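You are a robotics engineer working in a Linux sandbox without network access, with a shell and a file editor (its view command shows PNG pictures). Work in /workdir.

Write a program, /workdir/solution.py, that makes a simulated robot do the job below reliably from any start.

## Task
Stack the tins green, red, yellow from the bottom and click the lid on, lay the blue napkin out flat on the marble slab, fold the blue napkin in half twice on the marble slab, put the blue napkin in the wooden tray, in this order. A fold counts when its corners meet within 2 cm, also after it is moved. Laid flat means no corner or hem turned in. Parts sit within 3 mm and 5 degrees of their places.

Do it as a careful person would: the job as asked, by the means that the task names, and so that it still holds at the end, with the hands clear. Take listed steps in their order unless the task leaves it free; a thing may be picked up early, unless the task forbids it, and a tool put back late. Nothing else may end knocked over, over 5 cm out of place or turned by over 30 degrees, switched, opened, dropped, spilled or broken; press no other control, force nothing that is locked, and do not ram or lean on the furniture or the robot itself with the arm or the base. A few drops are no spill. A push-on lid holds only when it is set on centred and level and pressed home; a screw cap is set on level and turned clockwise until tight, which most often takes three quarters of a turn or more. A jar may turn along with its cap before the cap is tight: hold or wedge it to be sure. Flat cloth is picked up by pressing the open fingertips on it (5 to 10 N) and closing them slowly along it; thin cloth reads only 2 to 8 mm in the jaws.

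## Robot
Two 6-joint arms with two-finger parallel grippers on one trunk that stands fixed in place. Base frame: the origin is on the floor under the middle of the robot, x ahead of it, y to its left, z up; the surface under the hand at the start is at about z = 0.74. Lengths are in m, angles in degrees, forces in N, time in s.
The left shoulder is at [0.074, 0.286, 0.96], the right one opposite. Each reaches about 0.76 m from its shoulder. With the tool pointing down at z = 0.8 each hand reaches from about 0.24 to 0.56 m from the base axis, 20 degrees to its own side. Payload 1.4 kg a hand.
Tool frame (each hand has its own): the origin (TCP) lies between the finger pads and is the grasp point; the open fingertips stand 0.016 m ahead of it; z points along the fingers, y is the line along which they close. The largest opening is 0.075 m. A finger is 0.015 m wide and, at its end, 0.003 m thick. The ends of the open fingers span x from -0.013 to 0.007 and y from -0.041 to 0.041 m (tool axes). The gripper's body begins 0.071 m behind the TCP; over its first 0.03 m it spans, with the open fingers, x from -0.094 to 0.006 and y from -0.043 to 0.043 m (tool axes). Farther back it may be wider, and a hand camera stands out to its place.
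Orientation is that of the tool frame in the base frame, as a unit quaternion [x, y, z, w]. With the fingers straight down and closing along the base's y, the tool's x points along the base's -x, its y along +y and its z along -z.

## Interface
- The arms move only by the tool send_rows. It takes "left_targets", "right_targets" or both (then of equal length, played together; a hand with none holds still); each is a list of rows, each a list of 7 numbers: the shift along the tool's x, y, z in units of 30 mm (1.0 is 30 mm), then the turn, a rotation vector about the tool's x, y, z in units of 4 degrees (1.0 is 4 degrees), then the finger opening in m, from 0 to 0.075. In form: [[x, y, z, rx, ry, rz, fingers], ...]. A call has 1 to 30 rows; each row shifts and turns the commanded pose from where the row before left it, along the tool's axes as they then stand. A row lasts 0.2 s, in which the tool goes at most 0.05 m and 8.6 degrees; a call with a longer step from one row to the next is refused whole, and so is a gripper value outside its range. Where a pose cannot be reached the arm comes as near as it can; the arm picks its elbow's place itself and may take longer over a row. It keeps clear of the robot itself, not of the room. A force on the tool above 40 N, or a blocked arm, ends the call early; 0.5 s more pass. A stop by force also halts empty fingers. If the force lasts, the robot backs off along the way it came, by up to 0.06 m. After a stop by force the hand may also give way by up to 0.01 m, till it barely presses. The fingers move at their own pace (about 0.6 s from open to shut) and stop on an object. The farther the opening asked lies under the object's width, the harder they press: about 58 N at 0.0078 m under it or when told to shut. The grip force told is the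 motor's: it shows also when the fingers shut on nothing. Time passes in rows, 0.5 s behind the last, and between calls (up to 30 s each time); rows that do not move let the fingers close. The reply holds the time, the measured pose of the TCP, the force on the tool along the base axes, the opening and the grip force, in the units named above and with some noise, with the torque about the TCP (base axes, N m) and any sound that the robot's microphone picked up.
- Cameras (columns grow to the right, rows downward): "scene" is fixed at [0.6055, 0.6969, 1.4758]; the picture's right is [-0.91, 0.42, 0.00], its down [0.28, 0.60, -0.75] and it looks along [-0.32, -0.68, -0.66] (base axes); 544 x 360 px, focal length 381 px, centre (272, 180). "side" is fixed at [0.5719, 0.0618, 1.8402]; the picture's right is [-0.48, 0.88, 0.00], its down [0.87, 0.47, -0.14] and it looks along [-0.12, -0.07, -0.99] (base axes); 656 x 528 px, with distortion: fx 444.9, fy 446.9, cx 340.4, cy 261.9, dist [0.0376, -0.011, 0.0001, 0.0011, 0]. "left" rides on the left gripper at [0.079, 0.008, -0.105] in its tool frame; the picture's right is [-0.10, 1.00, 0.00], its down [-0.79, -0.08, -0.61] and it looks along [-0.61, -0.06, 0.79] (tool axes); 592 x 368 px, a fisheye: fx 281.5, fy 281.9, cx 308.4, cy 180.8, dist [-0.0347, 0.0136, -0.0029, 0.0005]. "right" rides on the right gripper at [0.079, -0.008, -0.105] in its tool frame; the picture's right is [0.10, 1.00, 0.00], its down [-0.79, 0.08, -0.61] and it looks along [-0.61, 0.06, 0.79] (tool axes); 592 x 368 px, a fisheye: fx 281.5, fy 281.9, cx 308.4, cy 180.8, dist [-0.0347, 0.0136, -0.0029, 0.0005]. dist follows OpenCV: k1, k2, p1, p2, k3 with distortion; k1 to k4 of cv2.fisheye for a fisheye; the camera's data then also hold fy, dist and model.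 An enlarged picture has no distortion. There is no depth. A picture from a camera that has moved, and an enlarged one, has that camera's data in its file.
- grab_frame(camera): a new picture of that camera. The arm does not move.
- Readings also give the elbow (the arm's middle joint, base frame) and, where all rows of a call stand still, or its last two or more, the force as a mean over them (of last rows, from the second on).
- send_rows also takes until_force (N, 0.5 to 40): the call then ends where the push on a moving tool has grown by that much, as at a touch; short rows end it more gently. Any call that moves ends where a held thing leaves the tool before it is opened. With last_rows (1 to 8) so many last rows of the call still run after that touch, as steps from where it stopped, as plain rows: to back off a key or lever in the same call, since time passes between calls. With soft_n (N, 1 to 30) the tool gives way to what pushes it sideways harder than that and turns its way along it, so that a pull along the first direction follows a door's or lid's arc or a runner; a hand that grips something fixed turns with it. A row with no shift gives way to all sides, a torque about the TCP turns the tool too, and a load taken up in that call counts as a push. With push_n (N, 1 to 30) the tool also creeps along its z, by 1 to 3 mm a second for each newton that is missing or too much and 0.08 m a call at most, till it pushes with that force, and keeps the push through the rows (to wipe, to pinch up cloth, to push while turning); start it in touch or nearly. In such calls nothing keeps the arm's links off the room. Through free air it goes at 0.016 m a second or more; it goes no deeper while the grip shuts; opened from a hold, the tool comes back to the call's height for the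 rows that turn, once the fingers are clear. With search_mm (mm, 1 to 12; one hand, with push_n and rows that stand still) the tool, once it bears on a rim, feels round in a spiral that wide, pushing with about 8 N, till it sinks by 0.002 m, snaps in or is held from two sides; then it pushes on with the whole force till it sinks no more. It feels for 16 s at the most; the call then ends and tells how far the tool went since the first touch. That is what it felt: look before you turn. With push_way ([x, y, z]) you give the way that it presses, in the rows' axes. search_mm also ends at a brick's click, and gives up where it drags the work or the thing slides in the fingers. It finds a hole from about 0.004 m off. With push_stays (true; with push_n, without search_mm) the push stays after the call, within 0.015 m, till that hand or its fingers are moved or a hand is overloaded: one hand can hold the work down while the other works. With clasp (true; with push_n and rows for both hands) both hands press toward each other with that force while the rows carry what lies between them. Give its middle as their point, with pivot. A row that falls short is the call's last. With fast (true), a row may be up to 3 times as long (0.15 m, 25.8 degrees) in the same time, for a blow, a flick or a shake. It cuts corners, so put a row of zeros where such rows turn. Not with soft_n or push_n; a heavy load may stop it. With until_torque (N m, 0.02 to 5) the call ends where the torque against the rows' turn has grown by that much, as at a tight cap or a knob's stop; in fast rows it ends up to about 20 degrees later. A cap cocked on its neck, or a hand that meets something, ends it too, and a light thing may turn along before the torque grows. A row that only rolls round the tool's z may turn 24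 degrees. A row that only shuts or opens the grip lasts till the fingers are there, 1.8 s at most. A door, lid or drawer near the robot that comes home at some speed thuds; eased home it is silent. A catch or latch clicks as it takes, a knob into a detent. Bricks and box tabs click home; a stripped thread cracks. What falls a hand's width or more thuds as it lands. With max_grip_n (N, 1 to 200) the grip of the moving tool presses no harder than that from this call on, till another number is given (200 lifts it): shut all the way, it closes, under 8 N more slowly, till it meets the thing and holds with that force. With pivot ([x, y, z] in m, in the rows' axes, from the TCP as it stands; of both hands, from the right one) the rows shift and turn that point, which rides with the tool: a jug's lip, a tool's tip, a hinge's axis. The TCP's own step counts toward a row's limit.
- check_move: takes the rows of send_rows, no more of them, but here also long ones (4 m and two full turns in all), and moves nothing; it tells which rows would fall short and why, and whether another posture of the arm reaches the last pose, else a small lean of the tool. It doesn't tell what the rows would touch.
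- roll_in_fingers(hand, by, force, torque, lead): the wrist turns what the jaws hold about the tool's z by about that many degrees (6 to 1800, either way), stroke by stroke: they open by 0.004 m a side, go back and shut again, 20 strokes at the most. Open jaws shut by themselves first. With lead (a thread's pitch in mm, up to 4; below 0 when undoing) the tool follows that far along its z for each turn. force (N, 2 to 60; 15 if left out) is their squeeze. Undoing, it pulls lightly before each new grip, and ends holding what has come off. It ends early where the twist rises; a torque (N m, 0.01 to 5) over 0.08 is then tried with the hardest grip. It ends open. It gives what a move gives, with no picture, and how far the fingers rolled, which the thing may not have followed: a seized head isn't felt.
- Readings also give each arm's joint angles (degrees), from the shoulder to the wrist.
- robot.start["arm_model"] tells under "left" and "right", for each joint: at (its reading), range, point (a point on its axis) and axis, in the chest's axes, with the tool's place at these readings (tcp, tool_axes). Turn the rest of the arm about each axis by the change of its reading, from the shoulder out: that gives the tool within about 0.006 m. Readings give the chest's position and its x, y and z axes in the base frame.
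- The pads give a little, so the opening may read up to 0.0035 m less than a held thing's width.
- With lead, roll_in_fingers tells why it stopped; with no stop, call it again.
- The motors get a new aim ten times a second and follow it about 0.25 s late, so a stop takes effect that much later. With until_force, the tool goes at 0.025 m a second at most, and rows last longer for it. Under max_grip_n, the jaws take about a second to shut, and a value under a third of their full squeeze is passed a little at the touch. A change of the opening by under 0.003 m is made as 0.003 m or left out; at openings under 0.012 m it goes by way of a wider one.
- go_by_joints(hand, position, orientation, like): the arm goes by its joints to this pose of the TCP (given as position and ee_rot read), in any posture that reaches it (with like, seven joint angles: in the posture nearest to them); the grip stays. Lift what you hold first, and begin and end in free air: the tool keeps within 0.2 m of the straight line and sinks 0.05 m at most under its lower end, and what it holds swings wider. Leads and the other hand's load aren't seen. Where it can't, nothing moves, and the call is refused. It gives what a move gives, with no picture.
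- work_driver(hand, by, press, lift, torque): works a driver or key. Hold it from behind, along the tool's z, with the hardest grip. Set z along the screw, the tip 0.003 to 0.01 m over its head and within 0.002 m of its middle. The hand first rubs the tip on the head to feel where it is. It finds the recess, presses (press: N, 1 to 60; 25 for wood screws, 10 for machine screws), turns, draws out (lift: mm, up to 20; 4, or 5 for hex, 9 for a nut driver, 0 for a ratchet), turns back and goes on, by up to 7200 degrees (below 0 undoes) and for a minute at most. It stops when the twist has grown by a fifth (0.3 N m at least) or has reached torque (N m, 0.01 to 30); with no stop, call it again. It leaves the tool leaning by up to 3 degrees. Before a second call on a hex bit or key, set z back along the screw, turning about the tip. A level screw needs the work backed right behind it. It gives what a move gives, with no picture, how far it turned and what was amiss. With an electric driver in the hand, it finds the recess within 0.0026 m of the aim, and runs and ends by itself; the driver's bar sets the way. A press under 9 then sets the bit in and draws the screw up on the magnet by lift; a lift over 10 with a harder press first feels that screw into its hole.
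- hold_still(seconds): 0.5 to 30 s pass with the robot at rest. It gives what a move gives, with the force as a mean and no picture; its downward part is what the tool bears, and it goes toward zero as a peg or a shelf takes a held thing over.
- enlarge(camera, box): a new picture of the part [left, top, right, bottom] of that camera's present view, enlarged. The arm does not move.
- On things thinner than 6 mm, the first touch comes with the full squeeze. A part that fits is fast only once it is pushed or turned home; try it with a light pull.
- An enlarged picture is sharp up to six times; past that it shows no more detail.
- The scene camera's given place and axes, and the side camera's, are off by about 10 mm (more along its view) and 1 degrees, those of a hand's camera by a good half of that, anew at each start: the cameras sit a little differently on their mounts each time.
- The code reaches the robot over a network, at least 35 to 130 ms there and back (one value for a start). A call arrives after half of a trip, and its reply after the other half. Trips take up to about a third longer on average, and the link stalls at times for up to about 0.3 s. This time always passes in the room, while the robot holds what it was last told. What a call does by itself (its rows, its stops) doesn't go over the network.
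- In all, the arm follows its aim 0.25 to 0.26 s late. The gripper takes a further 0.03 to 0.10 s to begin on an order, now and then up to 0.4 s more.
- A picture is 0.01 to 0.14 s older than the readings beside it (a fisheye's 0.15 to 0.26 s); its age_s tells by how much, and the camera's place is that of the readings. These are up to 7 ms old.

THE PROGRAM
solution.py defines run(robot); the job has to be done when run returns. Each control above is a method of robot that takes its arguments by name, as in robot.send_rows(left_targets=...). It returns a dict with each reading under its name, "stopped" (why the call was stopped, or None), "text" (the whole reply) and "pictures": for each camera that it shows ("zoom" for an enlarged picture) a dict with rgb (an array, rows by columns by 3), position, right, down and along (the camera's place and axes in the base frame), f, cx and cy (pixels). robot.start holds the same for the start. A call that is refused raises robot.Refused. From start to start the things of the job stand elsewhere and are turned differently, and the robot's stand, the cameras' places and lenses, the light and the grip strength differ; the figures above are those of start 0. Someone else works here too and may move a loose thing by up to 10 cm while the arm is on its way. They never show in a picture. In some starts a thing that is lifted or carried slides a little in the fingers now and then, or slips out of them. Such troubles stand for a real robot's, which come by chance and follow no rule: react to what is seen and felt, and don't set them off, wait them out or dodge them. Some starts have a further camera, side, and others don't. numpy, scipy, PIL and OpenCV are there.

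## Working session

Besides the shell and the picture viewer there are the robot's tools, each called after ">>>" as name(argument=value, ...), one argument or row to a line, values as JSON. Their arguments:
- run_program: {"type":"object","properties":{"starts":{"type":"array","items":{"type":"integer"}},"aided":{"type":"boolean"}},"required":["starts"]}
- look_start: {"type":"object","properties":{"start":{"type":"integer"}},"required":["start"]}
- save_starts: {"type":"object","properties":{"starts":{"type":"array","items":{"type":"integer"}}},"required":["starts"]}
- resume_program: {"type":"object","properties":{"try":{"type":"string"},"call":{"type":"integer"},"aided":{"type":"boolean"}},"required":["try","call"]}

Start 0 reads:
time: 0.0
left_position: [0.2696, 0.0441, 0.9938]
left_ee_rot: [0.001, 1.0, 0.002, 0.001]
left_wrist_force: [-0.1, -0.5, -0.8]
left_wrist_torque: [-0.01, -0.04, -0.02]
left_opening: 0.075
left_finger_force: 0.0
left_joint angles: [45.4, 19.9, 0.0, 78.0, 82.2, 90.2, 45.2]
left_elbow: [0.137, 0.2219, 1.208]
right_position: [0.3011, -0.2518, 1.0259]
right_ee_rot: [0.001, 1.0, 0.0, -0.006]
right_wrist_force: [0.0, -0.9, 0.0]
right_wrist_torque: [0.0, 0.03, 0.0]
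right_opening: 0.075
right_finger_force: 0.2
right_joint angles: [9.6, 5.1, 0.0, 88.9, 86.7, 89.9, 9.6]
right_elbow: [0.1031, -0.293, 1.223]
chest position: [-0.0001, 0.0002, 0.96]
chest axes: [[1.0, 0.0, 0.0], [0.0, 1.0, 0.0], [0.0, 0.0, 1.0]]
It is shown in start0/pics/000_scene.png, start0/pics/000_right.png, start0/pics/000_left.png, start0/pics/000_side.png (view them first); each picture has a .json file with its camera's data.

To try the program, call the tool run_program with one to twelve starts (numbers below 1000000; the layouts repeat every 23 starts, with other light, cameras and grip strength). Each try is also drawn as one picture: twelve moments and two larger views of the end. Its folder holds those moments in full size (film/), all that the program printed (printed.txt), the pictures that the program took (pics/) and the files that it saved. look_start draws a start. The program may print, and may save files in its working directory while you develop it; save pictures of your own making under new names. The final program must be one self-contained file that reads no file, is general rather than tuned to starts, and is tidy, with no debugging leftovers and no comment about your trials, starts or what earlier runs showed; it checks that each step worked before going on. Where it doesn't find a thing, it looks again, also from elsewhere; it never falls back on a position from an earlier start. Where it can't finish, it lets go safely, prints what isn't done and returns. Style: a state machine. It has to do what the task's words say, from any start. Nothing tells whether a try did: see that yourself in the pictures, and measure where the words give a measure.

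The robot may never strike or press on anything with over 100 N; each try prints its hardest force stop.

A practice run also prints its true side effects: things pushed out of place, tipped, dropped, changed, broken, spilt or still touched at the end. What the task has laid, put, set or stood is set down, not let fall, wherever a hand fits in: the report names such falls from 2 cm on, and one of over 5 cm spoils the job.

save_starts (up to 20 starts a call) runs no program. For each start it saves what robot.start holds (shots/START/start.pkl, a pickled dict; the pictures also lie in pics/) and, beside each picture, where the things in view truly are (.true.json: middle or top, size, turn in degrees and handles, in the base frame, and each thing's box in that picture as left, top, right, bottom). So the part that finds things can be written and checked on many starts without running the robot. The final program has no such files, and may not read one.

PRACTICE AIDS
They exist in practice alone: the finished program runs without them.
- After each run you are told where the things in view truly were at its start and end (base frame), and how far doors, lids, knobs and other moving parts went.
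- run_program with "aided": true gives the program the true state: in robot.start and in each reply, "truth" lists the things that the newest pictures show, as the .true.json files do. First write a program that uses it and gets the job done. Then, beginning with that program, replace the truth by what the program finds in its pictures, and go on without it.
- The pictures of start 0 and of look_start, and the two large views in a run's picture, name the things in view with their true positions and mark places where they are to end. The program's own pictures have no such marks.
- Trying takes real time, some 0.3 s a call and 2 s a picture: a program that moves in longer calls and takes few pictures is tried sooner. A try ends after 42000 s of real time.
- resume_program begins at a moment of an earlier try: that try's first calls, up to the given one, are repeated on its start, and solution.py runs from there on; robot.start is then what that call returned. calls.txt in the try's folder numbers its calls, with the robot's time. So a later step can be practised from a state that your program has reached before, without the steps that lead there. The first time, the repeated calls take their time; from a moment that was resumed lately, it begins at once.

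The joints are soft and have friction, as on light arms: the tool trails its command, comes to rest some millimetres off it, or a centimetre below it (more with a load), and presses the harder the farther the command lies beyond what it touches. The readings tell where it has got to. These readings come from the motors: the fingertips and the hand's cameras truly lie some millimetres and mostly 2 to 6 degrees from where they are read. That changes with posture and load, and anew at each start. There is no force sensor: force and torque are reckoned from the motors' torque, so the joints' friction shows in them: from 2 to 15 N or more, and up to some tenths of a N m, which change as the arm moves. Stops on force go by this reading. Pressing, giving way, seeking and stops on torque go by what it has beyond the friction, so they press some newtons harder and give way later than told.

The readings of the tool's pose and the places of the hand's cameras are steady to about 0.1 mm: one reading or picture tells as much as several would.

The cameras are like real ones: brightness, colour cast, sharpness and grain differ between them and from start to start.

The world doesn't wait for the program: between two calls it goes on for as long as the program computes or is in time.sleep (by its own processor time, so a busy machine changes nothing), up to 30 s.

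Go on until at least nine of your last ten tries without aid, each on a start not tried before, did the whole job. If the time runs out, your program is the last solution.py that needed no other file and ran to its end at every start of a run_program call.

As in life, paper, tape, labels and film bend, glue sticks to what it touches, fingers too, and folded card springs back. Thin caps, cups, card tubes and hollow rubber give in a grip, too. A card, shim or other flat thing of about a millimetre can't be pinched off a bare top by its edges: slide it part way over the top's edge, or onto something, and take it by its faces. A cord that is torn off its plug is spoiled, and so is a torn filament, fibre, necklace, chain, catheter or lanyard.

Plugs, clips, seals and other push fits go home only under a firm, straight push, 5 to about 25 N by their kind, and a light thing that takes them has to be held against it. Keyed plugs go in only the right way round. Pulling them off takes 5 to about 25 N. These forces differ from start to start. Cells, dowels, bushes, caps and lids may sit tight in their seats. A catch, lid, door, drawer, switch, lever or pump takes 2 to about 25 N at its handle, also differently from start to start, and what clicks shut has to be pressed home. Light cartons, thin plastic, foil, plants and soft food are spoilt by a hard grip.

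```bash
cd /workdir; ls -laR . | head -50; nproc; free -g; python3 -c "import cv2, numpy, scipy; print(cv2.__version__, numpy.__version__, scipy.__version__)"; python3 --version
```

```text
.:
total 16
drwxr-xr-x  4 agent agent 4096 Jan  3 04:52 .
drwxr-xr-x 22 root  root  4096 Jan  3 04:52 ..
drwxr-xr-x  2 agent agent 4096 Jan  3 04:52 pics
drwxr-xr-x  3 agent agent 4096 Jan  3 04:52 start0

./pics:
total 8
drwxr-xr-x 2 agent agent 4096 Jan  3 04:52 .
drwxr-xr-x 4 agent agent 4096 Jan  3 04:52 ..

./start0:
total 12
drwxr-xr-x 3 agent agent 4096 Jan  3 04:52 .
drwxr-xr-x 4 agent agent 4096 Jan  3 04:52 ..
drwxr-xr-x 2 agent agent 4096 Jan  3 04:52 pics

./start0/pics:
total 1464
drwxr-xr-x 2 agent agent   4096 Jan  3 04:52 .
drwxr-xr-x 3 agent agent   4096 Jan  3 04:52 ..
-rw-r--r-- 1 agent agent    273 Jan  1  1970 000_left.json
-rw-r--r-- 1 agent agent 348657 Jan  1  1970 000_left.png
-rw-r--r-- 1 agent agent    277 Jan  1  1970 000_right.json
-rw-r--r-- 1 agent agent 330023 Jan  1  1970 000_right.png
-rw-r--r-- 1 agent agent    198 Jan  1  1970 000_scene.json
-rw-r--r-- 1 agent agent 321867 Jan  1  1970 000_scene.png
-rw-r--r-- 1 agent agent    274 Jan  1  1970 000_side.json
-rw-r--r-- 1 agent agent 464453 Jan  1  1970 000_side.png
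2
               total        used        free      shared  buff/cache   available
Mem:               3           0           3           0           0           3
Swap:              0           0           0
4.12.0 2.3.5 1.16.1
Python 3.13.15
```

View /workdir/start0/pics/000_scene.png

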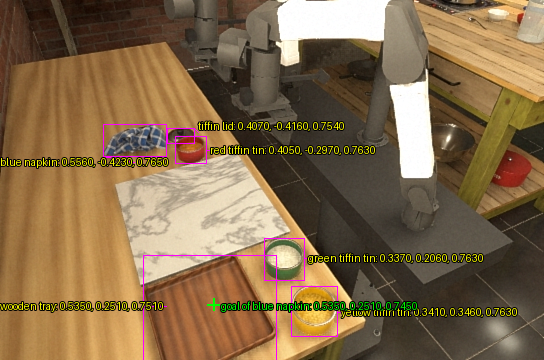

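View /workdir/start0/pics/000_side.png

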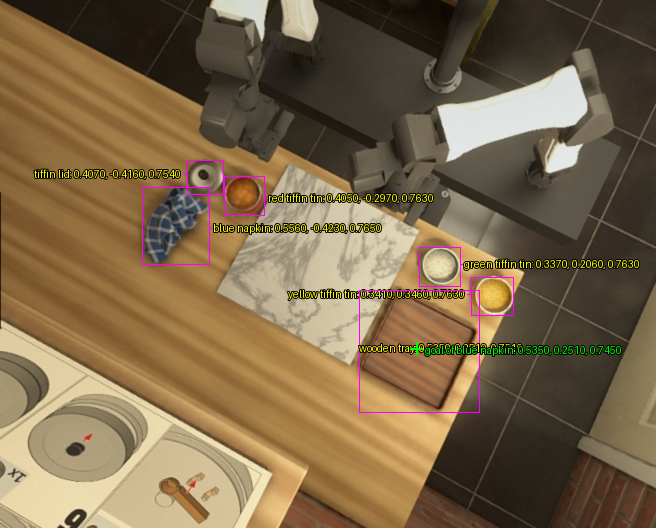

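View /workdir/start0/pics/000_left.png

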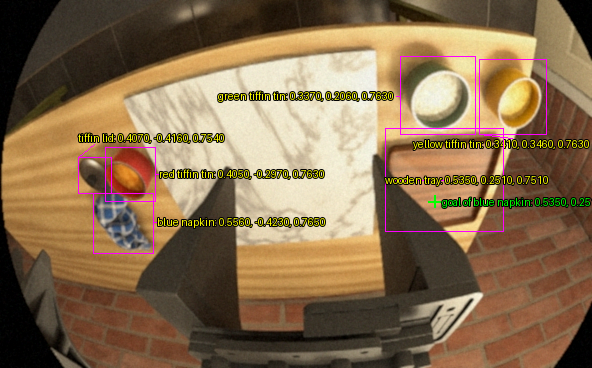

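View /workdir/start0/pics/000_right.png

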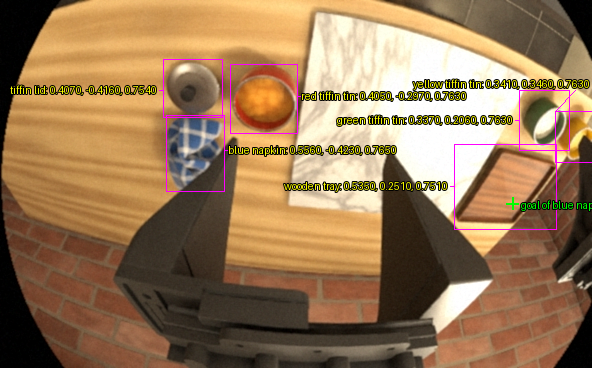

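>>> save_starts(
  starts=[0,1,2,3,4,5,6,7,8,9,10,11,12,13,14,15,16,17,18,19],
)

```text
shots/0: start.pkl, pics/000_scene.true.json, pics/000_right.true.json, pics/000_left.true.json, pics/000_side.true.json
shots/1: start.pkl, pics/000_scene.true.json, pics/000_right.true.json, pics/000_left.true.json, pics/000_side.true.json
shots/2: start.pkl, pics/000_scene.true.json, pics/000_right.true.json, pics/000_left.true.json, pics/000_side.true.json
shots/3: start.pkl, pics/000_scene.true.json, pics/000_right.true.json, pics/000_left.true.json, pics/000_side.true.json
shots/4: start.pkl, pics/000_scene.true.json, pics/000_right.true.json, pics/000_left.true.json, pics/000_side.true.json
shots/5: start.pkl, pics/000_scene.true.json, pics/000_right.true.json, pics/000_left.true.json, pics/000_side.true.json
shots/6: start.pkl, pics/000_scene.true.json, pics/000_right.true.json, pics/000_left.true.json, pics/000_side.true.json
shots/7: start.pkl, pics/000_scene.true.json, pics/000_right.true.json, pics/000_left.true.json, pics/000_side.true.json
shots/8: start.pkl, pics/000_scene.true.json, pics/000_right.true.json, pics/000_left.true.json, pics/000_side.true.json
shots/9: start.pkl, pics/000_scene.true.json, pics/000_right.true.json, pics/000_left.true.json, pics/000_side.true.json
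shots/10: start.pkl, pics/000_scene.true.json, pics/000_right.true.json, pics/000_left.true.json, pics/000_side.true.json
shots/11: start.pkl, pics/000_scene.true.json, pics/000_right.true.json, pics/000_left.true.json, pics/000_side.true.json
shots/12: start.pkl, pics/000_scene.true.json, pics/000_right.true.json, pics/000_left.true.json, pics/000_side.true.json
shots/13: start.pkl, pics/000_scene.true.json, pics/000_right.true.json, pics/000_left.true.json, pics/000_side.true.json
shots/14: start.pkl, pics/000_scene.true.json, pics/000_right.true.json, pics/000_left.true.json, pics/000_side.true.json
shots/15: start.pkl, pics/000_scene.true.json, pics/000_right.true.json, pics/000_left.true.json, pics/000_side.true.json
shots/16: start.pkl, pics/000_scene.true.json, pics/000_right.true.json, pics/000_left.true.json, pics/000_side.true.json
shots/17: start.pkl, pics/000_scene.true.json, pics/000_right.true.json, pics/000_left.true.json, pics/000_side.true.json
shots/18: start.pkl, pics/000_scene.true.json, pics/000_right.true.json, pics/000_left.true.json, pics/000_side.true.json
shots/19: start.pkl, pics/000_scene.true.json, pics/000_right.true.json, pics/000_left.true.json, pics/000_side.true.json
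```

```bash
cd /workdir; cat start0/pics/*.json
```

```text
{"position": [0.19, 0.0514, 1.0971], "right": [0.0997, 0.995, 0.0037], "down": [0.7849, -0.0809, 0.6143], "along": [0.6115, -0.0582, -0.7891], "f": 281.5, "cx": 308.4, "cy": 180.8, "fy": 281.9, "dist": [-0.0347, 0.0136, -0.0029, 0.0005], "model": "fisheye", "age_s": 0.184}{"position": [0.2239, -0.2582, 1.1314], "right": [-0.0962, 0.9953, -0.0003], "down": [0.7939, 0.0769, 0.6032], "along": [0.6003, 0.0577, -0.7977], "f": 281.5, "cx": 308.4, "cy": 180.8, "fy": 281.9, "dist": [-0.0347, 0.0136, -0.0029, 0.0005], "model": "fisheye", "age_s": 0.196}{"position": [0.6055, 0.6969, 1.4758], "right": [-0.9064, 0.4225, 0.0], "down": [0.2785, 0.5975, -0.7519], "along": [-0.3177, -0.6815, -0.6592], "f": 381.0, "cx": 272.0, "cy": 180.0, "age_s": 0.065}{"position": [0.5719, 0.0618, 1.8402], "right": [-0.4795, 0.8775, 0.0], "down": [0.8693, 0.475, -0.1369], "along": [-0.1201, -0.0656, -0.9906], "f": 444.9, "cx": 340.4, "cy": 261.9, "fy": 446.9, "dist": [0.0376, -0.011, 0.0001, 0.0011, 0], "model": "radial", "age_s": 0.119}
```

>>> save_starts(
  starts=[20,21,22,23,24,25,26,27,28,29,30,31,32,33,34,35,36,37,38,39],
)

```text
shots/20: start.pkl, pics/000_scene.true.json, pics/000_right.true.json, pics/000_left.true.json, pics/000_side.true.json
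shots/21: start.pkl, pics/000_scene.true.json, pics/000_right.true.json, pics/000_left.true.json, pics/000_side.true.json
shots/22: start.pkl, pics/000_scene.true.json, pics/000_right.true.json, pics/000_left.true.json, pics/000_side.true.json
shots/23: start.pkl, pics/000_scene.true.json, pics/000_right.true.json, pics/000_left.true.json, pics/000_side.true.json
shots/24: start.pkl, pics/000_scene.true.json, pics/000_right.true.json, pics/000_left.true.json, pics/000_side.true.json
shots/25: start.pkl, pics/000_scene.true.json, pics/000_right.true.json, pics/000_left.true.json, pics/000_side.true.json
shots/26: start.pkl, pics/000_scene.true.json, pics/000_right.true.json, pics/000_left.true.json, pics/000_side.true.json
shots/27: start.pkl, pics/000_scene.true.json, pics/000_right.true.json, pics/000_left.true.json, pics/000_side.true.json
shots/28: start.pkl, pics/000_scene.true.json, pics/000_right.true.json, pics/000_left.true.json, pics/000_side.true.json
shots/29: start.pkl, pics/000_scene.true.json, pics/000_right.true.json, pics/000_left.true.json, pics/000_side.true.json
shots/30: start.pkl, pics/000_scene.true.json, pics/000_right.true.json, pics/000_left.true.json, pics/000_side.true.json
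shots/31: start.pkl, pics/000_scene.true.json, pics/000_right.true.json, pics/000_left.true.json, pics/000_side.true.json
shots/32: start.pkl, pics/000_scene.true.json, pics/000_right.true.json, pics/000_left.true.json, pics/000_side.true.json
shots/33: start.pkl, pics/000_scene.true.json, pics/000_right.true.json, pics/000_left.true.json, pics/000_side.true.json
shots/34: start.pkl, pics/000_scene.true.json, pics/000_right.true.json, pics/000_left.true.json, pics/000_side.true.json
shots/35: start.pkl, pics/000_scene.true.json, pics/000_right.true.json, pics/000_left.true.json, pics/000_side.true.json
shots/36: start.pkl, pics/000_scene.true.json, pics/000_right.true.json, pics/000_left.true.json, pics/000_side.true.json
shots/37: start.pkl, pics/000_scene.true.json, pics/000_right.true.json, pics/000_left.true.json, pics/000_side.true.json
shots/38: start.pkl, pics/000_scene.true.json, pics/000_right.true.json, pics/000_left.true.json, pics/000_side.true.json
shots/39: start.pkl, pics/000_scene.true.json, pics/000_right.true.json, pics/000_left.true.json, pics/000_side.true.json
```

```bash
cd /workdir; ls shots/0 shots/0/pics; cat shots/0/pics/000_scene.true.json; python3 -c "
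import pickle
d=pickle.load(open('shots/0/start.pkl','rb'))
for k,v in d.items():
    if k=='pictures':
        for c,p in v.items(): print(c,{a:(b if a!='rgb' else b.shape) for a,b in p.items()})
    else: print(k,v)
"
```

```text
shots/0:
pics
start.pkl

shots/0/pics:
000_left.json
000_left.png
000_left.true.json
000_right.json
000_right.png
000_right.true.json
000_scene.json
000_scene.png
000_scene.true.json
000_side.json
000_side.png
000_side.true.json
{"time_s": 0.0, "things": [{"name": "green tiffin tin", "centre": [0.337, 0.206, 0.763], "size": [0.088, 0.088, 0.046], "yaw": 160.0, "tilt": 0, "foot_top_z": [0.74, 0.786], "box": [264, 238, 304, 280]}, {"name": "red tiffin tin", "centre": [0.405, -0.297, 0.763], "size": [0.088, 0.088, 0.046], "yaw": -81.0, "tilt": 0, "foot_top_z": [0.74, 0.786], "box": [175, 136, 206, 163]}, {"name": "yellow tiffin tin", "centre": [0.341, 0.346, 0.763], "size": [0.088, 0.088, 0.046], "yaw": -42.0, "tilt": 0, "foot_top_z": [0.74, 0.786], "box": [291, 286, 337, 336]}, {"name": "tiffin lid", "centre": [0.407, -0.416, 0.754], "size": [0.089, 0.089, 0.028], "yaw": 176.0, "tilt": 0, "foot_top_z": [0.74, 0.768], "box": [167, 128, 194, 143]}, {"name": "blue napkin", "centre": [0.556, -0.423, 0.765], "corners": [[0.463, -0.452, 0.76], [0.646, -0.455, 0.744], [0.653, -0.41, 0.741], [0.474, -0.369, 0.741]], "top_z": 0.809, "own_corners": [[0.573, -0.392, 0.741], [0.646, -0.455, 0.744], [0.631, -0.39, 0.747], [0.474, -0.369, 0.741]], "lies_open": 0.16, "box": [103, 124, 166, 156]}, {"name": "marble slab", "top": [0.46, -0.06, 0.75], "size": [0.37, 0.37], "yaw": -90.0}, {"name": "lunch tray", "top": [0.535, 0.251, 0.745], "size": [0.205, 0.205], "yaw": -89.0}, {"name": "wooden tray", "centre": [0.535, 0.251, 0.751], "size": [0.215, 0.215, 0.022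], "yaw": -89.0, "tilt": 0, "foot_top_z": [0.74, 0.762], "box": [143, 255, 276, 360]}]}stopped None
text time: 0.0
left_position: [0.2696, 0.0441, 0.9938]
left_ee_rot: [0.001, 1.0, 0.002, 0.001]
left_wrist_force: [-0.1, -0.5, -0.8]
left_wrist_torque: [-0.01, -0.04, -0.02]
left_opening: 0.075
left_finger_force: 0.0
left_joint angles: [45.4, 19.9, 0.0, 78.0, 82.2, 90.2, 45.2]
left_elbow: [0.137, 0.2219, 1.208]
right_position: [0.3011, -0.2518, 1.0259]
right_ee_rot: [0.001, 1.0, 0.0, -0.006]
right_wrist_force: [0.0, -0.9, 0.0]
right_wrist_torque: [0.0, 0.03, 0.0]
right_opening: 0.075
right_finger_force: 0.2
right_joint angles: [9.6, 5.1, 0.0, 88.9, 86.7, 89.9, 9.6]
right_elbow: [0.1031, -0.293, 1.223]
chest position: [-0.0001, 0.0002, 0.96]
chest axes: [[1.0, 0.0, 0.0], [0.0, 1.0, 0.0], [0.0, 0.0, 1.0]]
time 0.0
left_position [0.2696, 0.0441, 0.9938]
left_ee_rot [0.001, 1.0, 0.002, 0.001]
left_wrist_force [-0.1, -0.5, -0.8]
left_wrist_torque [-0.01, -0.04, -0.02]
left_opening 0.075
left_finger_force 0.0
left_joint angles [45.4, 19.9, 0.0, 78.0, 82.2, 90.2, 45.2]
left_elbow [0.137, 0.2219, 1.208]
right_position [0.3011, -0.2518, 1.0259]
right_ee_rot [0.001, 1.0, 0.0, -0.006]
right_wrist_force [0.0, -0.9, 0.0]
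right_wrist_torque [0.0, 0.03, 0.0]
right_opening 0.075
right_finger_force 0.2
right_joint angles [9.6, 5.1, 0.0, 88.9, 86.7, 89.9, 9.6]
right_elbow [0.1031, -0.293, 1.223]
chest position [-0.0001, 0.0002, 0.96]
chest axes [[1.0, 0.0, 0.0], [0.0, 1.0, 0.0], [0.0, 0.0, 1.0]]
scene {'position': array([0.6055, 0.6969, 1.4758]), 'right': array([-0.9064,  0.4225,  0.    ]), 'down': array([ 0.2785,  0.5975, -0.7519]), 'along': array([-0.3177, -0.6815, -0.6592]), 'f': 381.0, 'cx': 272.0, 'cy': 180.0, 'age_s': 0.065, 'rgb': (360, 544, 3)}
right {'position': array([ 0.2239, -0.2582,  1.1314]), 'right': array([-9.620e-02,  9.953e-01, -3.000e-04]), 'down': array([0.7939, 0.0769, 0.6032]), 'along': array([ 0.6003,  0.0577, -0.7977]), 'f': 281.5, 'cx': 308.4, 'cy': 180.8, 'fy': 281.9, 'dist': array([-0.0347,  0.0136, -0.0029,  0.0005]), 'model': 'fisheye', 'age_s': 0.196, 'rgb': (368, 592, 3)}
left {'position': array([0.19  , 0.0514, 1.0971]), 'right': array([0.0997, 0.995 , 0.0037]), 'down': array([ 0.7849, -0.0809,  0.6143]), 'along': array([ 0.6115, -0.0582, -0.7891]), 'f': 281.5, 'cx': 308.4, 'cy': 180.8, 'fy': 281.9, 'dist': array([-0.0347,  0.0136, -0.0029,  0.0005]), 'model': 'fisheye', 'age_s': 0.184, 'rgb': (368, 592, 3)}
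side {'position': array([0.5719, 0.0618, 1.8402]), 'right': array([-0.4795,  0.8775,  0.    ]), 'down': array([ 0.8693,  0.475 , -0.1369]), 'along': array([-0.1201, -0.0656, -0.9906]), 'f': 444.9, 'cx': 340.4, 'cy': 261.9, 'fy': 446.9, 'dist': array([ 0.0376, -0.011 ,  0.0001,  0.0011,  0.    ]), 'model': 'radial', 'age_s': 0.119, 'rgb': (528, 656, 3)}
arm_model {'left': {'at': [45.37, 19.89, 0.0, 77.96, 82.23, 90.24, 45.24], 'range': [[-148.0, 173.0], [-88.0, 118.0], [0.0, 0.0], [2.0, 175.0], [-88.0, 88.0], [2.0, 178.0], [-118.0, 118.0]], 'point': [[0.06, 0.3, -0.0409], [0.074, 0.2857, 0.0], [0.074, 0.2857, 0.0], [0.1371, 0.2218, 0.2482], [0.3134, 0.0433, 0.2742], [0.3411, 0.0153, 0.2002], [0.3134, 0.0435, 0.1649]], 'axis': [[0.0, 0.0, -1.0], [0.7117, 0.7025, 0.0], [0.0, 0.0, 0.0], [0.7117, 0.7025, 0.0], [0.7117, 0.7025, 0.0], [0.7025, -0.7117, -0.0015], [-0.0019, -0.0039, 1.0]], 'slides': [False, False, False, False, False, False, False], 'tcp': [0.2697, 0.0441, 0.0338], 'tool_axes': [[-1.0, 0.0023, -0.0019], [0.0023, 1.0, 0.004], [0.0019, 0.0039, -1.0]]}, 'right': {'at': [9.56, 5.08, 0.0, 88.93, 86.67, 89.93, 9.62], 'range': [[-148.0, 173.0], [-88.0, 118.0], [0.0, 0.0], [2.0, 175.0], [-88.0, 88.0], [2.0, 178.0], [-118.0, 118.0]], 'point': [[0.06, -0.3, -0.0409], [0.0797, -0.2967, 0.0], [0.0797, -0.2967, 0.0], [0.1028, -0.2928, 0.263], [0.3479, -0.2515, 0.3057], [0.386, -0.2451, 0.2312], [0.3466, -0.2517, 0.1964]], 'axis': [[0.0, 0.0, 1.0], [-0.166, 0.9861, 0.0], [0.0, 0.0, 0.0], [-0.166, 0.9861, 0.0], [-0.166, 0.9861, 0.0], [-0.9861, -0.166, 0.012], [-0.012, -0.0008, -0.9999]], 'slides': [False, False, False, False, False, False, False], 'tcp': [0.3011, -0.2518, 0.0659], 'tool_axes': [[-0.9999, 0.0011, 0.012], [0.0011, 1.0, -0.0008], [-0.012, -0.0008, -0.9999]]}}
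```

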